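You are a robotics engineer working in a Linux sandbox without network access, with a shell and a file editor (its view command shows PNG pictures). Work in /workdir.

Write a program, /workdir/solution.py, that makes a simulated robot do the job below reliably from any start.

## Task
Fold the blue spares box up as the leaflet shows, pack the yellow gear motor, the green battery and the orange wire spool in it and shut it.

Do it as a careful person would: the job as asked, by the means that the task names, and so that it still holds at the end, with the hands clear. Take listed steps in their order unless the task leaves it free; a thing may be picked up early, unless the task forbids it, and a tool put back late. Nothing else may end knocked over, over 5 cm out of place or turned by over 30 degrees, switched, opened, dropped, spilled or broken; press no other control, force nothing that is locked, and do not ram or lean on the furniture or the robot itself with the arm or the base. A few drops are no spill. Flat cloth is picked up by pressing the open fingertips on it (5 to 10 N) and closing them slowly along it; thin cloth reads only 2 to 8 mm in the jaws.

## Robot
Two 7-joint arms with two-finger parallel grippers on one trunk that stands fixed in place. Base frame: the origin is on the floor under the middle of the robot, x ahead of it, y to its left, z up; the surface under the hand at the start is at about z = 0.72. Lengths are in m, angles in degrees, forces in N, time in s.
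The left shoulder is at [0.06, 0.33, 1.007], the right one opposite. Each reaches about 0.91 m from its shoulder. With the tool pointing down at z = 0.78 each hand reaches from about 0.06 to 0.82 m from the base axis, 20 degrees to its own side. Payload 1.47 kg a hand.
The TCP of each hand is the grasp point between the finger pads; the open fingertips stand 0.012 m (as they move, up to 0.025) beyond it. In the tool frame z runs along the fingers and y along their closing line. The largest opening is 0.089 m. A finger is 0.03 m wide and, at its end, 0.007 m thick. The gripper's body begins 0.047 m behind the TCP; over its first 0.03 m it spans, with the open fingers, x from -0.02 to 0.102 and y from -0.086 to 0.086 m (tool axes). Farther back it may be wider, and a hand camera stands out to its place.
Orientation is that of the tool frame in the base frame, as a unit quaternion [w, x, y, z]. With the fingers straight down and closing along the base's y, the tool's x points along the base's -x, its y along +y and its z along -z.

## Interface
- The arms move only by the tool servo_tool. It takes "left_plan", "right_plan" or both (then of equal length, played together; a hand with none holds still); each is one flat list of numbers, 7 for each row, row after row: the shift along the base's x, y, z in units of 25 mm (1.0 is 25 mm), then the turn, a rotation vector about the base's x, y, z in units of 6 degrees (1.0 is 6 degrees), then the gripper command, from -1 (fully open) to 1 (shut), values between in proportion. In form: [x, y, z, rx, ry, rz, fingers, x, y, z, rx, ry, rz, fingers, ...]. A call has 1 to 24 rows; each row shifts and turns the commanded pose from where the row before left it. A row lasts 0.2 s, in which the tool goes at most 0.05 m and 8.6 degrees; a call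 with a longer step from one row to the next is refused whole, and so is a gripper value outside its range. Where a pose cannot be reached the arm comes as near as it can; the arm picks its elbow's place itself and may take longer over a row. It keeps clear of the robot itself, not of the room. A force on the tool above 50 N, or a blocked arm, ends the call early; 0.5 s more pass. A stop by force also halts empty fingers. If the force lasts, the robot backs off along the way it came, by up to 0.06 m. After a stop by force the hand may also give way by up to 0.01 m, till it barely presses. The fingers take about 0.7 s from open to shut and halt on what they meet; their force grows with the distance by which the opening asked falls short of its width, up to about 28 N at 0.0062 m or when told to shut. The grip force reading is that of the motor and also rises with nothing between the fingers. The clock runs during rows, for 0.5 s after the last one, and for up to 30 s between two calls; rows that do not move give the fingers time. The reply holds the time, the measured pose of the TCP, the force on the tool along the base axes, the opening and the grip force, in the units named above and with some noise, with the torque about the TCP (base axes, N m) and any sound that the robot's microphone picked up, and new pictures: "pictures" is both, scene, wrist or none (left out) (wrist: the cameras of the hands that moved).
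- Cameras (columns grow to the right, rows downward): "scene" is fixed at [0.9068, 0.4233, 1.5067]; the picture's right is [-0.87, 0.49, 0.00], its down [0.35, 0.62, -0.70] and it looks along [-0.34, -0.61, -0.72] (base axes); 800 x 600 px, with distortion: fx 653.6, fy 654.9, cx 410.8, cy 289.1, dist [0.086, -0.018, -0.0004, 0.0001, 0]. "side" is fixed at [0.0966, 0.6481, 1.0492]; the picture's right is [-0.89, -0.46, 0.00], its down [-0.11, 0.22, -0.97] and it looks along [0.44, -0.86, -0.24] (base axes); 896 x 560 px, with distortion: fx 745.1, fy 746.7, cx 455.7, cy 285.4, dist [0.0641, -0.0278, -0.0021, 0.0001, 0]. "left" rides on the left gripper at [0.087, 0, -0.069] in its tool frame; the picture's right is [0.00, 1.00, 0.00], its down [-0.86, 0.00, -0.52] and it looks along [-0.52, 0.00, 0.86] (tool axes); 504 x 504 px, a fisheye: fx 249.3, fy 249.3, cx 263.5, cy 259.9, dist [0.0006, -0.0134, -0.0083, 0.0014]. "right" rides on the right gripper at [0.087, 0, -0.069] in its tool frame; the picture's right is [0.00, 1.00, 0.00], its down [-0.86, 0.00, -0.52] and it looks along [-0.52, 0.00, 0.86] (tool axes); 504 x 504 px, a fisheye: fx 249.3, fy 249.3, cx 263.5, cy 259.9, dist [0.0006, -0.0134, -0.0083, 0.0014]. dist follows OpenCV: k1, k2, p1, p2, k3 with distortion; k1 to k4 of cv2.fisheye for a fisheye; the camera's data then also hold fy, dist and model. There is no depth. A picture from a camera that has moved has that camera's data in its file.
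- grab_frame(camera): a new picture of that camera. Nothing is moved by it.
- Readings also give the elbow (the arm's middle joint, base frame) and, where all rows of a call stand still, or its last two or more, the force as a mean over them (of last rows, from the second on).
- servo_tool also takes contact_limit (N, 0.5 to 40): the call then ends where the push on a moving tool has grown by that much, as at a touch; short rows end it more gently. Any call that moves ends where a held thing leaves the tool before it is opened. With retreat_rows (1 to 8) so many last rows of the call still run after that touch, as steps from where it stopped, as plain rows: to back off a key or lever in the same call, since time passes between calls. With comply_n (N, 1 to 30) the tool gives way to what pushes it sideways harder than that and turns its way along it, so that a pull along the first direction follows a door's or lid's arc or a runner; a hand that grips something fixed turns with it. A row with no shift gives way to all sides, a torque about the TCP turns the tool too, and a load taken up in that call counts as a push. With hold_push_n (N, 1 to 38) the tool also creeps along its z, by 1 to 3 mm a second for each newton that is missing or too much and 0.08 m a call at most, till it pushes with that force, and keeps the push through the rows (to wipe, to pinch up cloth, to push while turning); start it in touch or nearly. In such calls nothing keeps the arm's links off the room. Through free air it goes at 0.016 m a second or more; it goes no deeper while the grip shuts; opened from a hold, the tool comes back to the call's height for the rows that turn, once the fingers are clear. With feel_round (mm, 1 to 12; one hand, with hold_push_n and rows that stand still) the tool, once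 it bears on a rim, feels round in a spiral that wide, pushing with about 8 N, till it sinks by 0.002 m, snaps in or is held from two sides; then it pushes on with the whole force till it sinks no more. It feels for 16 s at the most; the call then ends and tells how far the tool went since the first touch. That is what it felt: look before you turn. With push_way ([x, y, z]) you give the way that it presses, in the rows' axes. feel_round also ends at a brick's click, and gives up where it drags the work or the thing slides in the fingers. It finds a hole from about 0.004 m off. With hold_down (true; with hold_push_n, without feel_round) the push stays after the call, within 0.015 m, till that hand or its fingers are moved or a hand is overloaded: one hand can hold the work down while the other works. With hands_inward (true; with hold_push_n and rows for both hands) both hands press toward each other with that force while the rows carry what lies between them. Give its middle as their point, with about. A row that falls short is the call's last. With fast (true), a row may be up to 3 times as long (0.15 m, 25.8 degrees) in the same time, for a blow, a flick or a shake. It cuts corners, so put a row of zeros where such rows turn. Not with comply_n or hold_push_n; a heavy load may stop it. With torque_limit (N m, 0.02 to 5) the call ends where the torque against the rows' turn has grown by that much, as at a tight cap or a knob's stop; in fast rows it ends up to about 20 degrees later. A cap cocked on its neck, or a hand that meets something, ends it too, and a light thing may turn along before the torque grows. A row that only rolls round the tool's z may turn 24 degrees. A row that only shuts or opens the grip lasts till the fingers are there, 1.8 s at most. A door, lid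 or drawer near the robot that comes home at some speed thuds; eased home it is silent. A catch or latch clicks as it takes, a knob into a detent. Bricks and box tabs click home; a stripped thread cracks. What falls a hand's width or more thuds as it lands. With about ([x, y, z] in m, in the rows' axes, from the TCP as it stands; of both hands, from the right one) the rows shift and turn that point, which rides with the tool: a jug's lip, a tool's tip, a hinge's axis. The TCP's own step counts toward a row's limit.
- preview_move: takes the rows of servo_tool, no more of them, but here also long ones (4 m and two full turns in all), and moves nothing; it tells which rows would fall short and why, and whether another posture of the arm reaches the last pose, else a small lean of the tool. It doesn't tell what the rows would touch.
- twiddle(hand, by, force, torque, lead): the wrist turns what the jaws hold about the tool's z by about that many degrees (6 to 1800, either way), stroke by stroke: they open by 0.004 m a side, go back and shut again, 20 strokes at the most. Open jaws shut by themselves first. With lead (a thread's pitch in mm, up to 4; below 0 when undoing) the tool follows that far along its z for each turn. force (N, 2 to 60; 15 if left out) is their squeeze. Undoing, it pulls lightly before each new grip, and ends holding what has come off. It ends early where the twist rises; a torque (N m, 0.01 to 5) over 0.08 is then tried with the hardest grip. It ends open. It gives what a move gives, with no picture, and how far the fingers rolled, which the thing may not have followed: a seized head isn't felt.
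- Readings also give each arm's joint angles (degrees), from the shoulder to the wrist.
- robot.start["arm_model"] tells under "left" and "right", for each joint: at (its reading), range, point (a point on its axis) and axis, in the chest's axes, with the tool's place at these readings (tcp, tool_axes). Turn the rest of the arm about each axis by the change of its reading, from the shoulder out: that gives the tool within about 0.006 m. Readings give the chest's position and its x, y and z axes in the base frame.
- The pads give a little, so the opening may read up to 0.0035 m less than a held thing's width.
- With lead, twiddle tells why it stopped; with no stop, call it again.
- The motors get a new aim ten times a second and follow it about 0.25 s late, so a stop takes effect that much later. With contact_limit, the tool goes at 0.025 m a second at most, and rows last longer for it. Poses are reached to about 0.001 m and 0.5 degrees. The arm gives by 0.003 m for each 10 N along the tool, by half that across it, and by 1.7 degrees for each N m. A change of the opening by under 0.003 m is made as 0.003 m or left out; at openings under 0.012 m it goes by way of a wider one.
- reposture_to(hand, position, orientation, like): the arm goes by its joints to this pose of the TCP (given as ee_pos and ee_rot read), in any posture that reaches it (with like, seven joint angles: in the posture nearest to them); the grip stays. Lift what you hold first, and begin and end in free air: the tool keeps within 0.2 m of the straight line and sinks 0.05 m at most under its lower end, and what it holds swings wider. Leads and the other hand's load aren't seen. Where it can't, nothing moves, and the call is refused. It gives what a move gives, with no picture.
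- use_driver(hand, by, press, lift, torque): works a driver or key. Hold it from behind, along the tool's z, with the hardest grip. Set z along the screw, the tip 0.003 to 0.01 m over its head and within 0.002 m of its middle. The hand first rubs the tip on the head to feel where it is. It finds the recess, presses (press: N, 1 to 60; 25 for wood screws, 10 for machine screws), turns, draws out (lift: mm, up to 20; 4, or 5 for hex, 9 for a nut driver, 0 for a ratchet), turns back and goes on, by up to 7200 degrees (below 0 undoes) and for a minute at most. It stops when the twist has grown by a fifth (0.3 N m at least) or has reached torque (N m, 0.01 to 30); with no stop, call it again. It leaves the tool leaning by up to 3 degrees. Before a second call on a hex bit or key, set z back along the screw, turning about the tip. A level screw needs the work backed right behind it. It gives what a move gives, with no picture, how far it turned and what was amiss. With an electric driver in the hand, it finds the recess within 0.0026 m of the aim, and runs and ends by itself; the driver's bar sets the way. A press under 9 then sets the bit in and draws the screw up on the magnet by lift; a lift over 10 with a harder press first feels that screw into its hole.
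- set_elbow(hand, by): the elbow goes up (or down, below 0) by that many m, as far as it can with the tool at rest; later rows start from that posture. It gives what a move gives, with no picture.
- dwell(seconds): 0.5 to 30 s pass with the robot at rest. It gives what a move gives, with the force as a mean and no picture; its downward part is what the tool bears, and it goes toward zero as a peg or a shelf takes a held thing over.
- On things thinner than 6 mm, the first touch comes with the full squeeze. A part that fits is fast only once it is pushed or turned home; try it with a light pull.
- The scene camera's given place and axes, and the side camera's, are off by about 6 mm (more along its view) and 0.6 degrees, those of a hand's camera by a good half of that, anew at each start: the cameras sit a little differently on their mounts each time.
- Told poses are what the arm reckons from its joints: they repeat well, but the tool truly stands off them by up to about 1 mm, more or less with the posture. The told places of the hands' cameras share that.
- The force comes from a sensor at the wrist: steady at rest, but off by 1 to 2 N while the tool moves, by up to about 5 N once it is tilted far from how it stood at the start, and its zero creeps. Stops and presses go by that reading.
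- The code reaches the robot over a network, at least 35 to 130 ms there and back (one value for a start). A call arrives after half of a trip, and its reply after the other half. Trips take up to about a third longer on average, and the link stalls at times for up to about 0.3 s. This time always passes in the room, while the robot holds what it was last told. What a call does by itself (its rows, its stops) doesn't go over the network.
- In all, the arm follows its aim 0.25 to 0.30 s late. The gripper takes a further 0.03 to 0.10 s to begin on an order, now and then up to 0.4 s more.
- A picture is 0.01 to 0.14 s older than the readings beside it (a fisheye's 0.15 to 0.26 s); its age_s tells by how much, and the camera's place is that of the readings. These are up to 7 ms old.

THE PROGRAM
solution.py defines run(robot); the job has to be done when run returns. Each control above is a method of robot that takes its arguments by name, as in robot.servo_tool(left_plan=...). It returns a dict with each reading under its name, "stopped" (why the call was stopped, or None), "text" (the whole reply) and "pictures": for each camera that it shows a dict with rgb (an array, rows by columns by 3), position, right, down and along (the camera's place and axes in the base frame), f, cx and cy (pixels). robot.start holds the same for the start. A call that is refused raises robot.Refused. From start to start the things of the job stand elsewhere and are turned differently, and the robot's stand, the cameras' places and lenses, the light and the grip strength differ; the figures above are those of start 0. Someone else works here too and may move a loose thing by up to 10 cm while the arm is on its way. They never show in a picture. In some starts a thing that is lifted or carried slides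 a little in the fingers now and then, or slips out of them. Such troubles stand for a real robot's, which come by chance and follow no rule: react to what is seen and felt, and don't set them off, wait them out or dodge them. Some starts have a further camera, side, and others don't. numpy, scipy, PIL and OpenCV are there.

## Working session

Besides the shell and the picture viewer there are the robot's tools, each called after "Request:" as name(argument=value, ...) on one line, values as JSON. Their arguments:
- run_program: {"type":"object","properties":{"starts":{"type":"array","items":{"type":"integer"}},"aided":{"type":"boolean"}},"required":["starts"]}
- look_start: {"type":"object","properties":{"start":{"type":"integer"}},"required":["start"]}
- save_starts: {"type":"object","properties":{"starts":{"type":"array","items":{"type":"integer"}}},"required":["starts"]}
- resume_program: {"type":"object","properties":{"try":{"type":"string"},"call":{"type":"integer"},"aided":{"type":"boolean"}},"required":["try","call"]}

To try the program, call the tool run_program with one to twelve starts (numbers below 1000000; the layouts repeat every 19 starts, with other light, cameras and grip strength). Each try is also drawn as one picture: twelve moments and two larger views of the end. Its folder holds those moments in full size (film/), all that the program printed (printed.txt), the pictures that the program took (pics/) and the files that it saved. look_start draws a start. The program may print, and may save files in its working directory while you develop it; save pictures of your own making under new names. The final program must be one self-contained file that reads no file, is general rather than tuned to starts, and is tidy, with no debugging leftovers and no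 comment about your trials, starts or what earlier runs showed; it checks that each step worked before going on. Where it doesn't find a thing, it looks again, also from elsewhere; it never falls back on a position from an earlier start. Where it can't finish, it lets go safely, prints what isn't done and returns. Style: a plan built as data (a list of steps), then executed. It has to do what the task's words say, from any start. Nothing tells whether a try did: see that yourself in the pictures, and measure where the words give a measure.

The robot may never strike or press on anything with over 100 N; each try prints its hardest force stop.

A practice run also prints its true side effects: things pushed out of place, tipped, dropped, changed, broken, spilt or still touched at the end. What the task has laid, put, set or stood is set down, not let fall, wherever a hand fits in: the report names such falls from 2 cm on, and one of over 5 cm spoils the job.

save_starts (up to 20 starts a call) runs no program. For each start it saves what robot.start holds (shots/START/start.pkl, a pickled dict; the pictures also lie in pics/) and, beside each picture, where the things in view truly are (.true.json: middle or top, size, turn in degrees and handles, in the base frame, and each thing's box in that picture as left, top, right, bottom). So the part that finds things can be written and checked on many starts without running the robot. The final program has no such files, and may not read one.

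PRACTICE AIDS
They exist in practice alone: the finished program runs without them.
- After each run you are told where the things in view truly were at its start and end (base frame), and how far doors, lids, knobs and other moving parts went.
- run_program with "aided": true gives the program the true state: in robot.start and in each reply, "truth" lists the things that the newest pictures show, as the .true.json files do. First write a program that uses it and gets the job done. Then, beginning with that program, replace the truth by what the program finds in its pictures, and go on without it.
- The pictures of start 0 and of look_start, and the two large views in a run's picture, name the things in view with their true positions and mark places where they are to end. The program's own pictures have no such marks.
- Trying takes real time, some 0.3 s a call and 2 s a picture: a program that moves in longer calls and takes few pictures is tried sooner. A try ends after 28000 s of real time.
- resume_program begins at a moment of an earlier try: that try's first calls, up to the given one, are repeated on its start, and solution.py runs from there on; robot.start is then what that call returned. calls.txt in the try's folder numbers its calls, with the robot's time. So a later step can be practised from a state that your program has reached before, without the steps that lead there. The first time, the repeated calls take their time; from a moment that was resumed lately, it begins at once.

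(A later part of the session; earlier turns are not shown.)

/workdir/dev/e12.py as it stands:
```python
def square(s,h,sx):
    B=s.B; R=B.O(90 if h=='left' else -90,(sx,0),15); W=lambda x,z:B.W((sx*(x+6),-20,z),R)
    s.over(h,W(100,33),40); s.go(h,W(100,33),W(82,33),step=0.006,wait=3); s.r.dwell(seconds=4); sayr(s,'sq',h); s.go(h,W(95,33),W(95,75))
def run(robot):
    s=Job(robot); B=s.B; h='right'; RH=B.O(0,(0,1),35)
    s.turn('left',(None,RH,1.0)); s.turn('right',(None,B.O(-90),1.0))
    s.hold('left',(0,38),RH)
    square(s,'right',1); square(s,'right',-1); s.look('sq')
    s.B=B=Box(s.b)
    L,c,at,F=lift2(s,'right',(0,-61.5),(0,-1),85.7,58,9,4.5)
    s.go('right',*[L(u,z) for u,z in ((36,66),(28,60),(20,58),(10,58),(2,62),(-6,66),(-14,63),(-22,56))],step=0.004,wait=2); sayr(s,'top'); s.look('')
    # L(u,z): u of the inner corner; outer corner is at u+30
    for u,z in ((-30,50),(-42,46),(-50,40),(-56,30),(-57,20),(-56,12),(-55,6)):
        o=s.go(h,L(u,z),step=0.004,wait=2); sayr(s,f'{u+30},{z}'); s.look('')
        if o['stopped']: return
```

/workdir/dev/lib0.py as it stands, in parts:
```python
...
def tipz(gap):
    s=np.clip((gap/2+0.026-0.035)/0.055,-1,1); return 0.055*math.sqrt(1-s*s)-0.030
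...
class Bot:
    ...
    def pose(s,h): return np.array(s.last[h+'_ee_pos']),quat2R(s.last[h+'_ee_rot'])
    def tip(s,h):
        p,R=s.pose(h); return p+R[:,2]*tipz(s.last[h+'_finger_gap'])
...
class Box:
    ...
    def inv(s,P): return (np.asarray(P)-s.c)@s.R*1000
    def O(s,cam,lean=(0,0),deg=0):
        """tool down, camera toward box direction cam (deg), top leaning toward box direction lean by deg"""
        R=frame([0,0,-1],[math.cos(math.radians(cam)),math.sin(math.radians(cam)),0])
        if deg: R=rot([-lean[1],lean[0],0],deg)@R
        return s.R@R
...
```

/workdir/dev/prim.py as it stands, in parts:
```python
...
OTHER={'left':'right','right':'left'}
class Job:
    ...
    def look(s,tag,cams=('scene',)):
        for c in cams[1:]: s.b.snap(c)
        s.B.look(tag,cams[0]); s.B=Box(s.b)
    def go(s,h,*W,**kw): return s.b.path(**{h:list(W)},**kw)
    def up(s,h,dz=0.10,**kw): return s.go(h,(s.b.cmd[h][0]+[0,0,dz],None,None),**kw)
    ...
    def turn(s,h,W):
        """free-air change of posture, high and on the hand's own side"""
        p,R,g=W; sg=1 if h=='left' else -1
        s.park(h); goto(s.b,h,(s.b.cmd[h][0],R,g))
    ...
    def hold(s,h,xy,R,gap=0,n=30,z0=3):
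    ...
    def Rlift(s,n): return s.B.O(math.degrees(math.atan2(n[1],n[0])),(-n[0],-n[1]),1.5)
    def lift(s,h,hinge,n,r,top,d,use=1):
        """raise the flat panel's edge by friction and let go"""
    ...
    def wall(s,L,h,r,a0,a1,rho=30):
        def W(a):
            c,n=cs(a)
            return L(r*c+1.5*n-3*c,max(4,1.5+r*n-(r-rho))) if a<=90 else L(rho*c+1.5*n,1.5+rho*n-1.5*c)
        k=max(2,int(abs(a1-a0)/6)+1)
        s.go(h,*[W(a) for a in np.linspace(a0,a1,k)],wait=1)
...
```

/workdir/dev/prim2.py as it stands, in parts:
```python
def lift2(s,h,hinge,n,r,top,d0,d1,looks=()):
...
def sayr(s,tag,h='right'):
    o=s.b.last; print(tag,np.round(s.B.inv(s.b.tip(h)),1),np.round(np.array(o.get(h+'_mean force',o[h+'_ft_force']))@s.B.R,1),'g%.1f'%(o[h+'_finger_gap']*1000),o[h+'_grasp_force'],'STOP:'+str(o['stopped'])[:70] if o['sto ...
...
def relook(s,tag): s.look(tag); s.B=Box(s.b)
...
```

Request:
resume_program(try="runs/024_start11", call=200, aided=true)

```text
start 11: the program ran to its end; ended at 410 s after 26 calls; force stops 0; side effects: spares is still touched; picture: runs/025_start11/film.png
truly, at the start (base frame, m): blue spares box middle [0.48, -0.029, 0.721], turned -16.0 degrees; yellow gear motor middle [0.617, -0.308, 0.735], turned 180.0 degrees; blue spares box inside top [0.481, -0.027, 0.723], turned -16.0 degrees; green battery middle [0.531, -0.306, 0.733], turned 90.0 degrees; orange wire spool middle [0.444, -0.305, 0.738], turned 90.0 degrees; blue spares box back wall middle [0.503, 0.051, 0.721], turned to -0.0 degrees (shut 90.0, open 0.0); blue spares box left back ear middle [0.404, 0.077, 0.721], turned to 0.0 degrees (shut 90.0, open 0.0); blue spares box left side middle [0.382, -0.001, 0.721], turned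 to 0.0 degrees (shut 90.0, open 0.0); blue spares box lid middle [0.523, 0.125, 0.721], turned to -0.0 degrees (shut 90.0, open 0.0); blue spares box front wall middle [0.458, -0.108, 0.721], turned to -0.0 degrees (shut 90.0, open 0.0); blue spares box left lid wing middle [0.435, 0.152, 0.721], turned to 0.0 degrees (shut 90.0, open 0.0); blue spares box right back ear middle [0.6, 0.022, 0.721], turned to 0.0 degrees (shut 90.0, open 0.0); blue spares box right side middle [0.579, -0.056, 0.721], turned to 0.0 degrees (shut 90.0, open 0.0); blue spares box left front ear middle [0.359, -0.082, 0.721], turned to -0.0 degrees (shut 90.0, open 0.0); blue spares box wall top middle [0.452, -0.131, 0.721], turned to -0.0 degrees (shut 90.0, open 0.0); blue spares box right lid wing middle [0.613, 0.102, 0.721], turned to 0.0 degrees (shut 90.0, open 0.0)
truly, at the end (base frame, m): blue spares box middle [0.474, -0.031, 0.721], turned -17.0 degrees; yellow gear motor middle [0.617, -0.308, 0.735], turned 180.0 degrees; blue spares box inside top [0.475, -0.029, 0.723], turned -17.0 degrees; green battery middle [0.531, -0.306, 0.733], turned 90.0 degrees; orange wire spool middle [0.444, -0.305, 0.738], turned 90.0 degrees; blue spares box back wall middle [0.498, 0.048, 0.722], turned to 0.5 degrees (shut 90.0, open 0.0); blue spares box left back ear middle [0.434, 0.042, 0.743], turned to 90.2 degrees (shut 90.0, open 0.0); blue spares box right back ear middle [0.548, 0.01, 0.743], turned to 87.0 degrees (shut 90.0, open 0.0); blue spares box inner wall middle [0.455, -0.095, 0.771], turned to 38.0 degrees (shut 90.0, open 0.0); blue spares box left side middle [0.395, -0.007, 0.742], turned to 87.7 degrees (shut 90.0, open 0.0); blue spares box right side middle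 [0.553, -0.054, 0.742], turned to 88.0 degrees (shut 90.0, open 0.0); blue spares box wall top middle [0.45, -0.112, 0.757], turned to 57.1 degrees (shut 90.0, open 0.0); blue spares box lid middle [0.52, 0.122, 0.722], turned to -0.6 degrees (shut 90.0, open 0.0); blue spares box front wall middle [0.453, -0.102, 0.738], turned to 52.4 degrees (shut 90.0, open 0.0); blue spares box right front ear middle [0.511, -0.104, 0.743], turned to 86.8 degrees (shut 90.0, open 0.0); blue spares box left front ear middle [0.403, -0.071, 0.743], turned to 88.0 degrees (shut 90.0, open 0.0)
truly, parts that move: blue spares box back wall turns from 90 (shut) to 0 (open) degrees: -0 at the start, -0 to 0.5 on the way, 0.5 at the end; blue spares box left back ear turns from 90 (shut) to 0 (open) degrees: 0 at the start, 0 to 90.3 on the way, 90.2 at the end; blue spares box left side turns from 90 (shut) to 0 (open) degrees: 0 at the start, 0 to 90.3 on the way, 87.7 at the end; blue spares box lid turns from 90 (shut) to 0 (open) degrees: -0 at the start, -0.6 to -0 on the way, -0.6 at the end; blue spares box front wall turns from 90 (shut) to 0 (open) degrees: -0 at the start, -0 to 90.7 on the way, 52.4 at the end; blue spares box left lid wing turns from 90 (shut) to 0 (open) degrees: 0 at the start, 0 to 0 on the way, -0 at the end; blue spares box right back ear turns from 90 (shut) to 0 (open) degrees: 0 at the start, 0 to 87.1 on the way, 87 at the end; blue spares box right side turns from 90 (shut) to 0 (open) degrees: 0 at the start, 0 to 92.2 on the way, 88 at the end
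-22,5 [  0.4 -21.7   7. ] [0.2 4.9 5.1] g0.0 22.0 
    [90.4, 98.2, 55.8, 90.3, 90.2] [0. 0. 1.]
-18,5 [  0.3 -24.    7.3] [0.4 6.9 4.6] g0.0 22.1 
    [88.4, 97.4, 59.7, 90.3, 90.2] [0. 0. 1.]
-15,6 [  0.1 -24.4   7.2] [ 2.1 11.1  2. ] g0.0 21.5 
    [88.4, 97.0, 60.3, 90.3, 90.2] [0. 0. 1.]
-12,7 [ -0.6 -26.6   8.8] [ 0.8 12.1  2.3] g0.0 22.0 
    [88.4, 96.2, 61.5, 90.3, 90.1] [-1. -1.  1.]
-9,8 [ -0.9 -28.    9.3] [ 0.8 14.4 -0.3] g0.0 22.0 
    [88.4, 95.7, 62.2, 90.3, 90.1] [-0. -2.  1.]
-6,8 [ -1.1 -29.8  10.4] [-0.4 15.4  2.4] g0.0 21.5 
    [88.4, 95.1, 63.0, 90.2, 90.1] [-1. -3.  1.]
-3,8 [ -1.4 -31.4  11.2] [ 0.2 17.   2.7] g0.0 21.6 
    [88.4, 94.5, 63.9, 90.2, 90.1] [-1. -4.  1.]
0,8 [ -1.5 -32.8  11.5] [-0.2 19.3  2.9] g0.0 22.1 
    [88.4, 93.8, 64.9, 90.2, 90.1] [-2. -6.  1.]
0,4 [ -1.5 -33.2  11.4] [-2.1 16.2 11. ] g0.0 22.3 
    [88.4, 93.3, 65.7, 90.2, 90.1] [-2. -6.  1.]
0,0 [ -1.  -32.8  10.1] [-3.4 14.4 17. ] g0.0 21.8 
    [88.4, 92.9, 66.2, 90.2, 90.1] [-1. -7.  1.]
-3,0 [ -0.3 -32.4   8.4] [-2.7 11.9 14.3] g0.0 22.0 
    [88.4, 92.5, 66.8, 90.2, 90.0] [-1. -7.  1.]
-6,0 [  0.1 -31.9   6.5] [-1.7  9.7 11.8] g0.0 22.3 
    [88.4, 92.2, 67.2, 90.2, 90.0] [-1. -7.  1.]
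rel [52.4, 57.1, 38.0, 87.7, 88.0] [-1. -7.  1.]
```

```bash
cd /workdir
cat > dev/e11.py <<'E'
K=('front wall','wall top','inner wall','left side','right side')
def run(robot):
    s=Job(robot); B=s.B; R=s.Rlift((0,-1)); h='right'
    W=lambda u,z:B.W((0,-61.5-u,z),R,0,(15,0,0))
    c=np.array([-22,4.]); s.go(h,W(*c),step=0.002,wait=2); c=np.array([-17,4.])
    for i in range(14):
        o=s.go(h,W(*c),step=0.002,wait=2); sayr(s,'%.0f,%.0f'%tuple(c)); s.look('   ')
        f=np.array(o[h+'_mean force'])@B.R
        T=(14,-8) if i<9 else (16,16)
        c+=np.clip([(T[0]-f[1])/1.6,(f[2]-T[1])/2.6],-3,3)
        if o['stopped']: break
    s.go(h,W(-20,10),W(-30,90),step=0.01); s.look('rel',('right',))
E
cat dev/lib0.py dev/prim.py dev/prim2.py dev/e11.py > solution.py
```

```text
(no output)
```

Request:
resume_program(try="runs/024_start11", call=200, aided=true)

```text
start 11: the program ran to its end; ended at 414 s after 31 calls; force stops 0; side effects: spares is still touched; picture: runs/026_start11/film.png
truly, at the start (base frame, m): blue spares box middle [0.48, -0.029, 0.721], turned -16.0 degrees; yellow gear motor middle [0.617, -0.308, 0.735], turned 180.0 degrees; blue spares box inside top [0.481, -0.027, 0.723], turned -16.0 degrees; green battery middle [0.531, -0.306, 0.733], turned 90.0 degrees; orange wire spool middle [0.444, -0.305, 0.738], turned 90.0 degrees; blue spares box back wall middle [0.503, 0.051, 0.721], turned to -0.0 degrees (shut 90.0, open 0.0); blue spares box left back ear middle [0.404, 0.077, 0.721], turned to 0.0 degrees (shut 90.0, open 0.0); blue spares box left side middle [0.382, -0.001, 0.721], turned to 0.0 degrees (shut 90.0, open 0.0); blue spares box lid middle [0.523, 0.125, 0.721], turned to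 -0.0 degrees (shut 90.0, open 0.0); blue spares box front wall middle [0.458, -0.108, 0.721], turned to -0.0 degrees (shut 90.0, open 0.0); blue spares box left lid wing middle [0.435, 0.152, 0.721], turned to 0.0 degrees (shut 90.0, open 0.0); blue spares box right back ear middle [0.6, 0.022, 0.721], turned to 0.0 degrees (shut 90.0, open 0.0); blue spares box right side middle [0.579, -0.056, 0.721], turned to 0.0 degrees (shut 90.0, open 0.0); blue spares box left front ear middle [0.359, -0.082, 0.721], turned to -0.0 degrees (shut 90.0, open 0.0); blue spares box wall top middle [0.452, -0.131, 0.721], turned to -0.0 degrees (shut 90.0, open 0.0); blue spares box right lid wing middle [0.613, 0.102, 0.721], turned to 0.0 degrees (shut 90.0, open 0.0)
truly, at the end (base frame, m): blue spares box middle [0.474, -0.03, 0.721], turned -17.0 degrees; yellow gear motor middle [0.617, -0.308, 0.735], turned 180.0 degrees; blue spares box inside top [0.475, -0.028, 0.723], turned -17.0 degrees; green battery middle [0.531, -0.306, 0.733], turned 90.0 degrees; orange wire spool middle [0.444, -0.305, 0.738], turned 90.0 degrees; blue spares box back wall middle [0.498, 0.049, 0.722], turned to 0.9 degrees (shut 90.0, open 0.0); blue spares box left back ear middle [0.435, 0.043, 0.743], turned to 90.2 degrees (shut 90.0, open 0.0); blue spares box right back ear middle [0.548, 0.01, 0.743], turned to 87.0 degrees (shut 90.0, open 0.0); blue spares box inner wall middle [0.455, -0.093, 0.77], turned to 43.7 degrees (shut 90.0, open 0.0); blue spares box left side middle [0.395, -0.006, 0.742], turned to 87.7 degrees (shut 90.0, open 0.0); blue spares box right side middle [0.553, -0.053, 0.742], turned to 88.0 degrees (shut 90.0, open 0.0); blue spares box wall top middle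 [0.449, -0.111, 0.757], turned to 57.0 degrees (shut 90.0, open 0.0); blue spares box lid middle [0.52, 0.123, 0.723], turned to -0.2 degrees (shut 90.0, open 0.0); blue spares box front wall middle [0.453, -0.101, 0.738], turned to 52.4 degrees (shut 90.0, open 0.0); blue spares box right front ear middle [0.511, -0.103, 0.743], turned to 86.8 degrees (shut 90.0, open 0.0); blue spares box left front ear middle [0.403, -0.07, 0.743], turned to 88.1 degrees (shut 90.0, open 0.0)
truly, parts that move: blue spares box back wall turns from 90 (shut) to 0 (open) degrees: -0 at the start, -0 to 1.1 on the way, 0.9 at the end; blue spares box left back ear turns from 90 (shut) to 0 (open) degrees: 0 at the start, 0 to 90.3 on the way, 90.2 at the end; blue spares box left side turns from 90 (shut) to 0 (open) degrees: 0 at the start, 0 to 90.3 on the way, 87.7 at the end; blue spares box lid turns from 90 (shut) to 0 (open) degrees: -0 at the start, -0.2 to -0 on the way, -0.2 at the end; blue spares box front wall turns from 90 (shut) to 0 (open) degrees: -0 at the start, -0 to 90.6 on the way, 52.4 at the end; blue spares box left lid wing turns from 90 (shut) to 0 (open) degrees: 0 at the start, 0 to 0 on the way, 0 at the end; blue spares box right back ear turns from 90 (shut) to 0 (open) degrees: 0 at the start, 0 to 87 on the way, 87 at the end; blue spares box right side turns from 90 (shut) to 0 (open) degrees: 0 at the start, 0 to 90.1 on the way, 88 at the end
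-17,4 [  0.1 -23.7   4.6] [ 1.7 10.   0.5] g0.0 22.3 
    [88.4, 96.9, 60.4, 90.3, 90.1] [0. 0. 1.]
-14,7 [ -1.2 -26.3   4.5] [ 1.6 12.1 -4.8] g0.0 21.5 
    [88.4, 96.2, 61.4, 90.3, 90.1] [-0. -2.  1.]
-13,8 [ -1.8 -27.6   5.2] [ 1.8 12.4 -6. ] g0.0 22.3 
    [88.4, 95.4, 62.6, 90.3, 90.1] [-1. -3.  2.]
-12,9 [ -2.  -28.2   6.4] [ 1.3 13.1 -6.5] g0.0 21.4 
    [88.4, 94.3, 64.1, 90.2, 90.1] [-1. -3.  2.]
-12,10 [ -2.1 -28.9   6.5] [ 0.9 12.2 -6.4] g0.0 21.9 
    [88.4, 93.5, 65.3, 90.2, 90.1] [-1. -4.  2.]
-11,10 [ -1.9 -31.5   9.3] [ 0.5 11.3 -4.3] g0.0 22.3 
    [88.3, 90.1, 70.3, 90.2, 90.1] [-2. -5.  1.]
-9,12 [ -1.4 -32.3  10.6] [-0.7  9.9 -0.4] g0.0 21.9 
    [88.3, 89.8, 70.9, 90.2, 90.1] [-2. -5.  1.]
-6,15 [ -1.5 -33.9  13.6] [ 0.3 12.1 -0.3] g0.0 22.2 
    [88.3, 88.8, 72.3, 90.2, 90.0] [-2. -5.  1.]
-5,17 [ -1.5 -35.4  17. ] [-0.2 11.4 -0.5] g0.0 22.0 
    [88.3, 88.0, 73.6, 90.2, 90.0] [-2. -5.  1.]
-4,20 [ -1.5 -37.   19.9] [ 0.3 12.6 -0.9] g0.0 22.0 
    [88.2, 87.2, 74.9, 90.2, 90.0] [-2. -5.  1.]
-1,17 [ -1.6 -37.2  19.9] [-1.  12.5  2.1] g0.0 21.8 
    [88.2, 86.8, 75.5, 90.2, 90.0] [-2. -6.  1.]
1,14 [ -1.6 -37.4  19.9] [-3.1 13.5  7.4] g0.0 22.1 
    [88.2, 86.7, 75.7, 90.2, 90.0] [-2. -6.  1.]
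2,11 [ -1.5 -37.4  19.6] [-4.3 13.  13. ] g0.0 22.3 
    [88.2, 86.6, 75.9, 90.1, 90.0] [-2. -6.  1.]
4,10 [ -1.3 -37.4  19.4] [-3.6 15.1 13.4] g0.0 22.1 
    [88.2, 86.5, 76.1, 90.1, 90.0] [-2. -6.  1.]
rel [52.4, 57.0, 43.7, 87.7, 88.0] [-2. -6.  1.]
```

```bash
cd /workdir
cat > dev/e11.py <<'E'
K=('front wall','wall top','inner wall','left side','right side')
def run(robot):
    s=Job(robot); B=s.B; R=s.Rlift((0,-1)); h='right'
    s.go('left',(None,None,None),wait=3,hold_push_n=38,hold_down=True,push_way=[0,0,-1])
    W=lambda u,z:B.W((0,-61.5-u,z),R,0,(15,0,0))
    c=np.array([-22,3.]); s.go(h,W(*c),step=0.002,wait=2); c=np.array([-17,3.])
    for i in range(14):
        o=s.go(h,W(*c),step=0.002,wait=2); sayr(s,'%.0f,%.0f'%tuple(c)); s.look('   ')
        f=np.array(o[h+'_mean force'])@B.R; z=B.inv(s.b.tip(h))[2]
        if s.b.truth['inner wall']['now']+s.b.truth['wall top']['now']>176: break
        c+=[3,np.clip((f[2]+3)/2.6,-2,2) if z<5 else -1]
        if o['stopped']: break
E
cat dev/lib0.py dev/prim.py dev/prim2.py dev/e11.py > solution.py
```

```text
(no output)
```

Request:
resume_program(try="runs/024_start11", call=200, aided=true)

```text
start 11: the program ran to its end; ended at 405 s after 20 calls; force stops 0; side effects: spares is still touched; spares inner is still touched; picture: runs/027_start11/film.png
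truly, at the start (base frame, m): blue spares box middle [0.48, -0.029, 0.721], turned -16.0 degrees; yellow gear motor middle [0.617, -0.308, 0.735], turned 180.0 degrees; blue spares box inside top [0.481, -0.027, 0.723], turned -16.0 degrees; green battery middle [0.531, -0.306, 0.733], turned 90.0 degrees; orange wire spool middle [0.444, -0.305, 0.738], turned 90.0 degrees; blue spares box back wall middle [0.503, 0.051, 0.721], turned to -0.0 degrees (shut 90.0, open 0.0); blue spares box left back ear middle [0.404, 0.077, 0.721], turned to 0.0 degrees (shut 90.0, open 0.0); blue spares box left side middle [0.382, -0.001, 0.721], turned to 0.0 degrees (shut 90.0, open 0.0); blue spares box lid middle [0.523, 0.125, 0.721], turned to -0.0 degrees (shut 90.0, open 0.0); blue spares box front wall middle [0.458, -0.108, 0.721], turned to -0.0 degrees (shut 90.0, open 0.0); blue spares box left lid wing middle [0.435, 0.152, 0.721], turned to 0.0 degrees (shut 90.0, open 0.0); blue spares box right back ear middle [0.6, 0.022, 0.721], turned to 0.0 degrees (shut 90.0, open 0.0); blue spares box right side middle [0.579, -0.056, 0.721], turned to 0.0 degrees (shut 90.0, open 0.0); blue spares box left front ear middle [0.359, -0.082, 0.721], turned to -0.0 degrees (shut 90.0, open 0.0); blue spares box wall top middle [0.452, -0.131, 0.721], turned to -0.0 degrees (shut 90.0, open 0.0); blue spares box right lid wing middle [0.613, 0.102, 0.721], turned to 0.0 degrees (shut 90.0, open 0.0)
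truly, at the end (base frame, m): blue spares box middle [0.476, -0.029, 0.721], turned -17.0 degrees; yellow gear motor middle [0.617, -0.308, 0.735], turned 180.0 degrees; blue spares box inside top [0.476, -0.028, 0.723], turned -17.0 degrees; green battery middle [0.531, -0.306, 0.733], turned 90.0 degrees; orange wire spool middle [0.444, -0.305, 0.738], turned 90.0 degrees; blue spares box inner wall middle [0.46, -0.082, 0.745], turned to 107.6 degrees (shut 90.0, open 0.0); blue spares box front wall middle [0.458, -0.088, 0.742], turned to 89.7 degrees (shut 90.0, open 0.0); blue spares box wall top middle [0.459, -0.085, 0.764], turned to 70.0 degrees (shut 90.0, open 0.0); blue spares box back wall middle [0.499, 0.049, 0.721], turned to 0.3 degrees (shut 90.0, open 0.0); blue spares box left back ear middle [0.437, 0.043, 0.742], turned to 90.2 degrees (shut 90.0, open 0.0); blue spares box right back ear middle [0.548, 0.011, 0.742], turned to 87.0 degrees (shut 90.0, open 0.0); blue spares box right front ear middle [0.512, -0.101, 0.742], turned to 89.5 degrees (shut 90.0, open 0.0); blue spares box left side middle [0.398, -0.006, 0.742], turned to 90.1 degrees (shut 90.0, open 0.0); blue spares box right side middle [0.554, -0.053, 0.742], turned to 90.0 degrees (shut 90.0, open 0.0); blue spares box lid middle [0.521, 0.123, 0.722], turned to -0.3 degrees (shut 90.0, open 0.0); blue spares box left lid wing middle [0.434, 0.152, 0.722], turned to 0.0 degrees (shut 90.0, open 0.0)
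truly, parts that move: blue spares box back wall turns from 90 (shut) to 0 (open) degrees: -0 at the start, -0 to 0.3 on the way, 0.3 at the end; blue spares box left back ear turns from 90 (shut) to 0 (open) degrees: 0 at the start, 0 to 90.3 on the way, 90.2 at the end; blue spares box left side turns from 90 (shut) to 0 (open) degrees: 0 at the start, 0 to 90.3 on the way, 90.1 at the end; blue spares box lid turns from 90 (shut) to 0 (open) degrees: -0 at the start, -0.3 to -0 on the way, -0.3 at the end; blue spares box front wall turns from 90 (shut) to 0 (open) degrees: -0 at the start, -0 to 90.6 on the way, 89.7 at the end; blue spares box left lid wing turns from 90 (shut) to 0 (open) degrees: 0 at the start, 0 to 0 on the way, 0 at the end; blue spares box right back ear turns from 90 (shut) to 0 (open) degrees: 0 at the start, 0 to 87 on the way, 87 at the end; blue spares box right side turns from 90 (shut) to 0 (open) degrees: 0 at the start, 0 to 90.1 on the way, 90 at the end
-17,3 [ -0.3 -23.6   4.3] [1.6 9.6 0.8] g0.0 21.5 
    [88.4, 97.0, 60.3, 90.3, 90.1] [0. 0. 1.]
-14,4 [ -0.7 -25.    4.6] [ 2.3 13.8 -2.7] g0.0 22.3 
    [88.4, 96.1, 61.5, 90.3, 90.1] [ 0. -1.  1.]
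-11,5 [ -1.2 -27.    4.5] [ 1.9 15.5 -3.5] g0.0 22.6 
    [88.4, 94.2, 64.2, 90.2, 90.1] [-0. -2.  1.]
-8,4 [ -1.5 -30.8   5.4] [ 0.7 12.9 -0.7] g0.0 21.5 
    [88.2, 86.2, 76.4, 90.2, 90.1] [-0. -3.  1.]
-5,3 [ -1.7 -32.2   5.5] [-0.6 13.8  1.3] g0.0 22.0 
    [88.3, 83.0, 81.6, 90.2, 90.1] [-0. -3.  1.]
-2,2 [ -1.6 -34.3   5.6] [-0.2 15.3  2.4] g0.0 22.5 
    [88.4, 78.6, 88.7, 90.2, 90.0] [ 0. -4.  1.]
1,1 [ -1.6 -36.1   5.4] [-0.3 16.   3.8] g0.0 22.1 
    [88.6, 75.7, 93.5, 90.1, 90.0] [ 0. -4.  1.]
4,0 [ -1.5 -37.6   5.2] [-1.9 16.7  5.6] g0.0 22.4 
    [88.9, 73.3, 98.0, 90.1, 90.0] [ 0. -4.  1.]
7,-1 [ -1.5 -41.4   4.9] [-2.1 16.7  7. ] g0.0 22.0 
    [89.7, 70.0, 107.5, 90.1, 90.0] [ 0. -4.  1.]
```

```bash
cd /workdir
tail -2 runs/027_start11/calls.txt
cat > dev/e11.py <<'E'
K=('front wall','wall top','inner wall','left side','right side')
def run(robot):
    s=Job(robot); B=s.B; h='right'
    p,R=s.b.pose(h); Y=B.inv(p+R@[0.015,0,tipz(0)])[1]; print('Y',Y)
    s.go(h,(None,None,None),wait=4,hold_push_n=20,hold_down=True,push_way=[0,0,-1]); sayr(s,'anchor'); s.look('')
    s.up('left',0.002); s.b.cmd['left']=s.b.pose('left'); s.up('left',0.06); sayr(s,'free'); s.look('')
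    R=B.O(0,(1,1),35); W=lambda z:B.W((68,Y-1,z),R,0,(15,0,0))
    s.go('left',W(65)); s.go('left',W(52),wait=2); sayr(s,'above','left')
    for z in (48,46,44,42,40,38,36):
        o=s.go('left',W(z),step=0.002,wait=2); sayr(s,z,'left'); s.look('   ')
    s.up('left',0.08); s.go(h,(s.b.pose(h)[0]+B.R@[0,0.005,0.004],None,None)); s.up(h,0.1); s.look('rel',('scene','right'))
E
cat dev/lib0.py dev/prim.py dev/prim2.py dev/e11.py > solution.py
```

```text
219 405.2 s servo_tool
220 405.3 s grab_frame
```

Request:
resume_program(try="runs/027_start11", call=220, aided=true)

```text
start 11: the program ran to its end; ended at 429 s after 26 calls; force stops 2, the hardest at 50 N; side effects: none; picture: runs/028_start11/film.png
truly, at the start (base frame, m): blue spares box middle [0.48, -0.029, 0.721], turned -16.0 degrees; yellow gear motor middle [0.617, -0.308, 0.735], turned 180.0 degrees; blue spares box inside top [0.481, -0.027, 0.723], turned -16.0 degrees; green battery middle [0.531, -0.306, 0.733], turned 90.0 degrees; orange wire spool middle [0.444, -0.305, 0.738], turned 90.0 degrees; blue spares box back wall middle [0.503, 0.051, 0.721], turned to -0.0 degrees (shut 90.0, open 0.0); blue spares box left back ear middle [0.404, 0.077, 0.721], turned to 0.0 degrees (shut 90.0, open 0.0); blue spares box left side middle [0.382, -0.001, 0.721], turned to 0.0 degrees (shut 90.0, open 0.0); blue spares box lid middle [0.523, 0.125, 0.721], turned to -0.0 degrees (shut 90.0, open 0.0); blue spares box front wall middle [0.458, -0.108, 0.721], turned to -0.0 degrees (shut 90.0, open 0.0); blue spares box left lid wing middle [0.435, 0.152, 0.721], turned to 0.0 degrees (shut 90.0, open 0.0); blue spares box right back ear middle [0.6, 0.022, 0.721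], turned to 0.0 degrees (shut 90.0, open 0.0); blue spares box right side middle [0.579, -0.056, 0.721], turned to 0.0 degrees (shut 90.0, open 0.0); blue spares box left front ear middle [0.359, -0.082, 0.721], turned to -0.0 degrees (shut 90.0, open 0.0); blue spares box wall top middle [0.452, -0.131, 0.721], turned to -0.0 degrees (shut 90.0, open 0.0); blue spares box right lid wing middle [0.613, 0.102, 0.721], turned to 0.0 degrees (shut 90.0, open 0.0)
truly, at the end (base frame, m): blue spares box middle [0.474, -0.066, 0.721], turned -18.0 degrees; yellow gear motor middle [0.617, -0.308, 0.735], turned 180.0 degrees; blue spares box inside top [0.475, -0.065, 0.723], turned -18.0 degrees; green battery middle [0.531, -0.306, 0.733], turned 90.0 degrees; orange wire spool middle [0.444, -0.305, 0.738], turned 90.0 degrees; blue spares box right side middle [0.553, -0.092, 0.742], turned to 87.9 degrees (shut 90.0, open 0.0); blue spares box right back ear middle [0.549, -0.028, 0.743], turned to 86.8 degrees (shut 90.0, open 0.0); blue spares box right front ear middle [0.51, -0.141, 0.743], turned to 86.6 degrees (shut 90.0, open 0.0); blue spares box inner wall middle [0.455, -0.128, 0.763], turned to 62.6 degrees (shut 90.0, open 0.0); blue spares box wall top middle [0.448, -0.148, 0.757], turned to 57.0 degrees (shut 90.0, open 0.0); blue spares box front wall middle [0.452, -0.137, 0.738], turned to 52.1 degrees (shut 90.0, open 0.0); blue spares box back wall middle [0.5, 0.012, 0.722], turned to 0.0 degrees (shut 90.0, open 0.0); blue spares box left back ear middle [0.436, 0.007, 0.743], turned to 90.0 degrees (shut 90.0, open 0.0); blue spares box left side middle [0.396, -0.041, 0.742], turned to 87.6 degrees (shut 90.0, open 0.0); blue spares box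 lid middle [0.524, 0.085, 0.722], turned to -0.0 degrees (shut 90.0, open 0.0); blue spares box right lid wing middle [0.612, 0.059, 0.722], turned to 0.0 degrees (shut 90.0, open 0.0)
truly, parts that move: blue spares box back wall turns from 90 (shut) to 0 (open) degrees: -0 at the start, -0 to 0.3 on the way, 0 at the end; blue spares box left back ear turns from 90 (shut) to 0 (open) degrees: 0 at the start, 0 to 90.3 on the way, 90 at the end; blue spares box left side turns from 90 (shut) to 0 (open) degrees: 0 at the start, 0 to 90.3 on the way, 87.6 at the end; blue spares box lid turns from 90 (shut) to 0 (open) degrees: -0 at the start, -0.3 to -0 on the way, -0 at the end; blue spares box front wall turns from 90 (shut) to 0 (open) degrees: -0 at the start, -0 to 90.6 on the way, 52.1 at the end; blue spares box left lid wing turns from 90 (shut) to 0 (open) degrees: 0 at the start, 0 to 0 on the way, 0 at the end; blue spares box right back ear turns from 90 (shut) to 0 (open) degrees: 0 at the start, 0 to 87 on the way, 86.8 at the end; blue spares box right side turns from 90 (shut) to 0 (open) degrees: 0 at the start, 0 to 90.1 on the way, 87.9 at the end
Y -52.70975986812199
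anchor [ -0.4 -37.8   2.3] [-4.8 10.7 17.2] g0.0 22.1 
 [89.7, 69.9, 107.9, 90.1, 90.0] [0. 0. 1.]
free [  1.1 -39.7   2.2] [-4.9  7.2 20.1] g0.0 21.6 
 [89.7, 69.9, 108.0, 90.1, 90.0] [ 1. -3.  1.]
above [ 40.8 -19.6  51.2] [-20.9  27.3   4.9] g0.0 22.4 
48 [ 41.8 -19.6  50.5] [-21.3  27.7   8.9] g0.0 22.9 
    [52.2, 57.0, 62.6, 87.7, 87.9] [ 14. -39.   1.]
46 [ 43.1 -19.6  50.1] [-21.8  27.8  12. ] g0.0 22.6 
    [52.2, 57.0, 62.6, 87.7, 87.9] [ 14. -39.   1.]
44 [ 43.4 -19.6  49.9] [-21.4  28.5  14.6] g0.0 23.4 
    [52.2, 57.0, 62.6, 87.7, 87.9] [ 14. -39.   1.]
42 [ 44.2 -19.6  49.7] [-22.   28.9  16.6] g0.0 23.0 
    [52.2, 57.0, 62.6, 87.7, 87.9] [ 14. -39.   1.]
40 [ 46.6 -29.2  47.3] [-0.4  1.1  0.2] g0.0 22.4 STOP:stopped in row 2 (left hand): the force on the tool passed its limit a
    [52.1, 57.0, 62.6, 87.6, 87.9] [  9. -36.   1.]
38 [ 55.2 -45.8  44.2] [-5.   8.7  2.2] g0.0 23.1 
    [52.1, 57.0, 62.6, 87.6, 87.9] [  9. -36.   1.]
36 [ 55.7 -46.4  43. ] [-4.6  8.5  3. ] g0.0 22.7 
    [52.1, 57.0, 62.6, 87.6, 87.9] [  9. -36.   1.]
rel [52.1, 57.0, 62.6, 87.6, 87.9] [  9. -36.   1.]
rel [52.1, 57.0, 62.6, 87.6, 87.9] [  9. -36.   1.]
```

```bash
cd /workdir
cat > dev/clear.py <<'E'
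def hand_boxes(gap=0.0):
    t=tipz(gap/1000)*1000; g=gap/2
    return np.array([[-15,15,-g-7,g+7,t-38,t],[-8,8,-g-12,g+12,t-38,t-10],[-20,20,-g-27,g+27,t-56,t-34],[-20,20,-max(g+33,50),max(g+33,50),-60,t-54],
      [-30,30,-50,50,-90,-50],[-40,40,-50,50,-135,-90],[-60,-35,-17,17,-130,-75],[75,113,-22,22,-105,-57],[35,95,-10,10,-140,-90],[-46,46,-46,46,-290,-135]],float)/1000
def hand_pts(gap=0.0,res=0.008):
    P=[]
    for b in hand_boxes(gap):
        g=np.stack(np.meshgrid(*[np.linspace(b[2*i],b[2*i+1],max(2,int((b[2*i+1]-b[2*i])/res)+2)) for i in range(3)],indexing='ij'),-1)
        m=np.ones(g.shape[:3],bool); m[1:-1,1:-1,1:-1]=False; P.append(g[m])
    return np.vstack(P)
def gapof(g): return (1-g)/2*88.8
def dist_to_hand(P,W):
    q=(P-W[0])@W[1]; bx=hand_boxes(gapof(W[2])); lo=bx[:,0::2]; hi=bx[:,1::2]
    d=np.maximum(lo[None]-q[:,None],q[:,None]-hi[None]); s=np.linalg.norm(np.maximum(d,0),axis=2)+np.minimum(d.max(2),0)
    i,j=np.unravel_index(s.argmin(),s.shape); return round(s[i,j]*1000,1),j
def world_pts(W): return hand_pts(gapof(W[2]))@W[1].T+W[0]
def clearance(W1,W2): return dist_to_hand(world_pts(W1),W2),dist_to_hand(world_pts(W2),W1)[1]
E
cat > /tmp/t.py <<'E'
exec(open('/workdir/dev/lib0.py').read()); exec(open('/workdir/dev/clear.py').read())
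B=Box(None,(0.45,0,0))
RR=B.O(-90,(0,1),1.5)
print('run28',clearance(B.W((1,-40,2),RR),B.W((40.8,-19.6,51.2),B.O(0,(1,1),35))))
print('run22 sq',clearance(B.W((94.9,-2,34),B.O(-90)),B.W((0,30,10),B.O(90,(0,1),30))))
for xr in (0,-30,-45):
  for yr in(-16,-38): print('holder',xr,yr,clearance(B.W((xr,yr,25),RR),B.W((xr,38,5),B.O(0,(0,1),35))))
for xr in (-30,-45):
  for cam,lean,d in ((0,(0,1),35),(0,(1,1),35),(0,(1,0),20),(90,(1,0),25),(90,(1,0),15),(45,(1,1),30),(0,(1,0),10)):
    W=B.W((55,-56,46),B.O(cam,lean,d)); print(xr,cam,lean,d,clearance(B.W((xr,-38,3),RR),W),round(B.inv(world_pts(W))[:,2].min()))
E
python3 /tmp/t.py
```

```text
run28 ((np.float64(-9.2), np.int64(2)), np.int64(4))
run22 sq ((np.float64(20.9), np.int64(4)), np.int64(4))
holder 0 -16 ((np.float64(10.5), np.int64(4)), np.int64(6))
holder 0 -38 ((np.float64(28.5), np.int64(4)), np.int64(6))
holder -30 -16 ((np.float64(10.5), np.int64(4)), np.int64(6))
holder -30 -38 ((np.float64(28.5), np.int64(4)), np.int64(6))
holder -45 -16 ((np.float64(10.5), np.int64(4)), np.int64(6))
holder -45 -38 ((np.float64(28.5), np.int64(4)), np.int64(6))
-30 0 (0, 1) 35 ((np.float64(-9.6), np.int64(6)), np.int64(5)) 42
-30 0 (1, 1) 35 ((np.float64(19.2), np.int64(6)), np.int64(5)) 37
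-30 0 (1, 0) 20 ((np.float64(12.9), np.int64(6)), np.int64(5)) 41
-30 90 (1, 0) 25 ((np.float64(12.6), np.int64(3)), np.int64(4)) 43
-30 90 (1, 0) 15 ((np.float64(1.3), np.int64(3)), np.int64(4)) 44
-30 45 (1, 1) 30 ((np.float64(6.9), np.int64(3)), np.int64(4)) 39
-30 0 (1, 0) 10 ((np.float64(-5.3), np.int64(6)), np.int64(5)) 43
-45 0 (0, 1) 35 ((np.float64(-10.0), np.int64(6)), np.int64(5)) 42
-45 0 (1, 1) 35 ((np.float64(34.2), np.int64(6)), np.int64(5)) 37
-45 0 (1, 0) 20 ((np.float64(27.7), np.int64(6)), np.int64(5)) 41
-45 90 (1, 0) 25 ((np.float64(27.5), np.int64(3)), np.int64(4)) 43
-45 90 (1, 0) 15 ((np.float64(15.7), np.int64(3)), np.int64(4)) 44
-45 45 (1, 1) 30 ((np.float64(21.6), np.int64(3)), np.int64(4)) 39
-45 0 (1, 0) 10 ((np.float64(8.2), np.int64(6)), np.int64(5)) 43
```

```bash
cd /workdir && python3 - <<'E'
s=open('/workdir/dev/e12.py').read()
i=s.index('def run(robot)')
open('/workdir/dev/prim2.py','a').write(s[:i])
E
grep -n "grab" runs/024_start11/calls.txt | sed -n 10,13p
cat > dev/e13.py <<'E'
K=('front wall','wall top','inner wall','left side','right side')
def run(robot):
    s=Job(robot); B=s.B; h='right'; RH=B.O(0,(0,1),35); X=-45
    s.up('left',0.002); s.b.cmd['left']=s.b.pose('left'); s.up('left',0.06)
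    s.hold('left',(X,38),RH,n=36); y0=B.inv(s.b.tip('left'))[1]
    L,c,at,F=lift2(s,'right',(X,-61.5),(0,-1),89,58,9,4.5)
    s.go(h,*[L(u,z) for u,z in ((36,66),(28,60),(20,58),(10,58),(2,62),(-6,66),(-14,63),(-22,56),(-30,50),(-42,46),(-50,40),(-56,30),(-57,20),(-56,12),(-55,6),(-52,3))],step=0.004,wait=2); sayr(s,'rolled'); s.look('')
    c=np.array([-47,3.]); 
    for i in range(14):
        o=s.go(h,L(*c),step=0.002,wait=2); f=F(); u,z=at(); sh=B.inv(s.b.tip('left'))[1]-y0; Y=-61.5-(u+30)-sh
        print('%.1f,%.1f sh%.1f'%(Y,z,sh),np.round(f,1),end=' '); s.look('')
        if Y<-52 or f[0]<-26: break
        c+=[3,np.clip(4.5-z,-1,1)]
    s.go(h,(None,None,None),wait=4,hold_push_n=20,hold_down=True,push_way=[0,0,-1]); sayr(s,'anchor'); s.look('')
    s.b.cmd['left']=s.b.pose('left'); s.up('left',0.06); sayr(s,'free'); s.look('')
    p,R=s.b.pose(h); Y=B.inv(p+R@[0.015,0,tipz(0)])[1]
    R=B.O(0,(1,0),20); W=lambda z:B.W((68,Y-3,z),R,0,(15,0,0))
    s.go('left',B.W((68,40,70),R,0,(15,0,0)),W(65)); s.go('left',W(52),wait=2); sayr(s,'above','left')
    for z in (47,45,43,41,39,37,35,33):
        o=s.go('left',W(z),step=0.002,wait=2); sayr(s,z,'left'); s.look('   ')
        if s.b.truth['wall top']['now']>87: break
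    s.up('left',0.08); s.go(h,(s.b.pose(h)[0]+B.R@[0,0.005,0.004],None,None)); s.up(h,0.1); s.look('rel',('scene','right'))
E
cat dev/lib0.py dev/prim.py dev/prim2.py dev/e13.py > solution.py
```

```text
139:139 286.5 s grab_frame
161:161 332.6 s grab_frame
186:186 375.0 s grab_frame
188:188 376.7 s grab_frame
```

Request:
resume_program(try="runs/024_start11", call=161, aided=true)

```text
start 11: the program ran to its end; ended at 418 s after 66 calls; force stops 0; side effects: none; picture: runs/029_start11/film.png
truly, at the start (base frame, m): blue spares box middle [0.48, -0.029, 0.721], turned -16.0 degrees; yellow gear motor middle [0.617, -0.308, 0.735], turned 180.0 degrees; blue spares box inside top [0.481, -0.027, 0.723], turned -16.0 degrees; green battery middle [0.531, -0.306, 0.733], turned 90.0 degrees; orange wire spool middle [0.444, -0.305, 0.738], turned 90.0 degrees; blue spares box back wall middle [0.503, 0.051, 0.721], turned to -0.0 degrees (shut 90.0, open 0.0); blue spares box left back ear middle [0.404, 0.077, 0.721], turned to 0.0 degrees (shut 90.0, open 0.0); blue spares box left side middle [0.382, -0.001, 0.721], turned to 0.0 degrees (shut 90.0, open 0.0); blue spares box lid middle [0.523, 0.125, 0.721], turned to -0.0 degrees (shut 90.0, open 0.0); blue spares box front wall middle [0.458, -0.108, 0.721], turned to -0.0 degrees (shut 90.0, open 0.0); blue spares box left lid wing middle [0.435, 0.152, 0.721], turned to 0.0 degrees (shut 90.0, open 0.0); blue spares box right back ear middle [0.6, 0.022, 0.721], turned to 0.0 degrees (shut 90.0, open 0.0); blue spares box right side middle [0.579, -0.056, 0.721], turned to 0.0 degrees (shut 90.0, open 0.0); blue spares box left front ear middle [0.359, -0.082, 0.721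], turned to -0.0 degrees (shut 90.0, open 0.0); blue spares box wall top middle [0.452, -0.131, 0.721], turned to -0.0 degrees (shut 90.0, open 0.0); blue spares box right lid wing middle [0.613, 0.102, 0.721], turned to 0.0 degrees (shut 90.0, open 0.0)
truly, at the end (base frame, m): blue spares box middle [0.48, -0.03, 0.721], turned -16.0 degrees; yellow gear motor middle [0.617, -0.308, 0.735], turned 180.0 degrees; blue spares box inside top [0.481, -0.028, 0.723], turned -16.0 degrees; green battery middle [0.531, -0.306, 0.733], turned 90.0 degrees; orange wire spool middle [0.444, -0.305, 0.738], turned 90.0 degrees; blue spares box wall top middle [0.465, -0.087, 0.763], turned to 88.6 degrees (shut 90.0, open 0.0); blue spares box left front ear middle [0.412, -0.072, 0.741], turned to 89.5 degrees (shut 90.0, open 0.0); blue spares box left side middle [0.403, -0.008, 0.742], turned to 91.8 degrees (shut 90.0, open 0.0); blue spares box right front ear middle [0.519, -0.101, 0.742], turned to 89.5 degrees (shut 90.0, open 0.0); blue spares box inner wall middle [0.466, -0.083, 0.742], turned to 90.4 degrees (shut 90.0, open 0.0); blue spares box front wall middle [0.464, -0.09, 0.742], turned to 89.3 degrees (shut 90.0, open 0.0); blue spares box right side middle [0.559, -0.052, 0.742], turned to 89.0 degrees (shut 90.0, open 0.0); blue spares box left back ear middle [0.442, 0.048, 0.741], turned to 72.8 degrees (shut 90.0, open 0.0); blue spares box right back ear middle [0.553, 0.011, 0.742], turned to 86.9 degrees (shut 90.0, open 0.0); blue spares box back wall middle [0.503, 0.049, 0.722], turned to 0.0 degrees (shut 90.0, open 0.0); blue spares box lid middle [0.523, 0.123, 0.722], turned to -0.0 degrees (shut 90.0, open 0.0)
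truly, parts that move: blue spares box back wall turns from 90 (shut) to 0 (open) degrees: -0 at the start, -0 to 1.8 on the way, 0 at the end; blue spares box left back ear turns from 90 (shut) to 0 (open) degrees: 0 at the start, 0 to 90.3 on the way, 72.8 at the end; blue spares box left side turns from 90 (shut) to 0 (open) degrees: 0 at the start, 0 to 92.4 on the way, 91.8 at the end; blue spares box lid turns from 90 (shut) to 0 (open) degrees: -0 at the start, -0.2 to 0.2 on the way, -0 at the end; blue spares box front wall turns from 90 (shut) to 0 (open) degrees: -0 at the start, -0 to 91.5 on the way, 89.3 at the end; blue spares box left lid wing turns from 90 (shut) to 0 (open) degrees: 0 at the start, 0 to 0.2 on the way, 0.2 at the end; blue spares box right back ear turns from 90 (shut) to 0 (open) degrees: 0 at the start, 0 to 87.1 on the way, 86.9 at the end; blue spares box right side turns from 90 (shut) to 0 (open) degrees: 0 at the start, 0 to 92.2 on the way, 89 at the end
rolled [-45.4 -21.8   4.7] [0.4 2.1 2.2] g0.0 21.6 
 [90.2, 79.5, 80.0, 92.0, 87.8] [3. 2. 2.]
-40.6,4.6 sh0.3 [-6.6  0.9]  [90.0, 79.7, 84.0, 92.0, 87.8] [3. 2. 3.]
-41.4,4.9 sh0.1 [-9.   0.4]  [89.6, 78.9, 86.1, 92.0, 87.8] [3. 2. 3.]
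-44.9,4.4 sh-0.4 [-9.1  0.2]  [88.7, 74.5, 95.6, 92.2, 87.8] [3. 2. 3.]
-46.3,4.3 sh-0.5 [-10.2   0.1]  [88.9, 72.6, 99.0, 92.2, 87.8] [3. 1. 3.]
-50.8,4.5 sh-0.7 [-7.  -0.2]  [89.8, 69.7, 108.3, 92.2, 87.8] [3. 1. 3.]
-52.2,4.2 sh-0.9 [-9.8 -0.4]  [90.0, 69.7, 110.3, 92.2, 87.8] [3. 1. 3.]
anchor [-46.3 -38.    2.2] [-3.8  1.4 17. ] g0.0 21.6 
 [90.0, 69.7, 110.3, 92.2, 87.8] [3. 1. 1.]
free [-46.2 -38.    2.2] [-5.1 -0.8 21.3] g0.0 21.9 
 [90.0, 69.7, 110.3, 92.1, 88.1] [3. 1. 1.]
above [ 47.2 -53.4  50.1] [-8.2  4.3 16.9] g0.0 22.8 
47 [ 47.6 -53.6  49.8] [-12.4   6.6  24.8] g0.0 23.3 
    [89.8, 72.0, 108.1, 92.1, 88.1] [3. 1. 1.]
45 [ 47.7 -53.8  49.7] [-12.2   6.7  27.4] g0.0 22.5 
    [89.8, 72.4, 107.7, 92.1, 88.1] [4. 0. 1.]
43 [ 48.  -54.   49.9] [-13.9   6.6  30.4] g0.0 22.6 
    [89.7, 72.7, 107.4, 92.1, 88.1] [4. 0. 1.]
41 [ 50.6 -52.5  46.4] [-9.7  6.6 28.2] g0.0 23.0  heard: click, click
    [89.4, 90.0, 90.6, 91.8, 89.0] [4. 0. 1.]
rel [89.3, 88.6, 90.4, 91.8, 89.0] [ 4. -3.  1.]
rel [89.3, 88.6, 90.4, 91.8, 89.0] [ 4. -3.  1.]
```

```bash
cd /workdir
tail -1 runs/029_start11/calls.txt
cat > dev/e14.py <<'E'
K=('back wall','lid','left lid wing','right lid wing','lid flap')
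def off(s,h,dz=0.08): s.up(h,dz); s.go(h,(None,None,None),wait=1); s.b.cmd[h]=(s.b.pose(h)[0],s.b.cmd[h][1])
def flap(s,h,hinge,n,r,goal,d,xy,RH,rho=24):
    B=s.B; g=OTHER[h]; n=np.array(n,float)
    s.turn(g,(None,RH,1.0)); s.turn(h,(None,s.Rlift(n),1.0))
    s.hold(g,xy,RH,n=34); p0=s.b.tip(g)
    L=s.lift(h,hinge,n,r,40,d)
    def ang():
        p,Rm=s.b.pose(h); q=B.inv(p+Rm@[-0.015,0,tipz(0)]); q0=B.inv(L(0,0)[0]+L(0,0)[1]@[-0.015,0,tipz(0)])
        u=(q[:2]-q0[:2])@n; z=q[2]-1.5; return math.degrees(math.atan2(z,u)+math.asin(1.5/math.hypot(u,z)))
    top=goal+4; s.wall(L,h,r,14,top,rho)
    for i in range(4):
        a=ang()
        if a>goal-1: break
        t=top+min(8,(goal-a)*1.3); s.wall(L,h,r,top,t,rho); top=t
    s.r.dwell(seconds=7); sayr(s,'',h); s.look('over %.1f %.1f'%(top,ang()))
    s.wall(L,h,r,top,85,rho); off(s,h); off(s,g); relook(s,'set')
def run(robot):
    s=Job(robot); B=s.B
    flap(s,'left',(76.5,171),(1,0),32.5,160,15,(-20,165),B.O(-45,(-1,-1),30))
    B=s.B; flap(s,'right',(-76.5,171),(-1,0),32.5,160,15,(15,175),B.O(-45,(1,1),30))
    B=s.B; flap(s,'left',(0,216.6),(0,1),32.9,170,17,(0,148),B.O(0,(0,-1),35))
    s.look('',('right','left'))
E
cat dev/lib0.py dev/prim.py dev/prim2.py dev/e14.py > solution.py
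```

```text
227 417.9 s grab_frame
```

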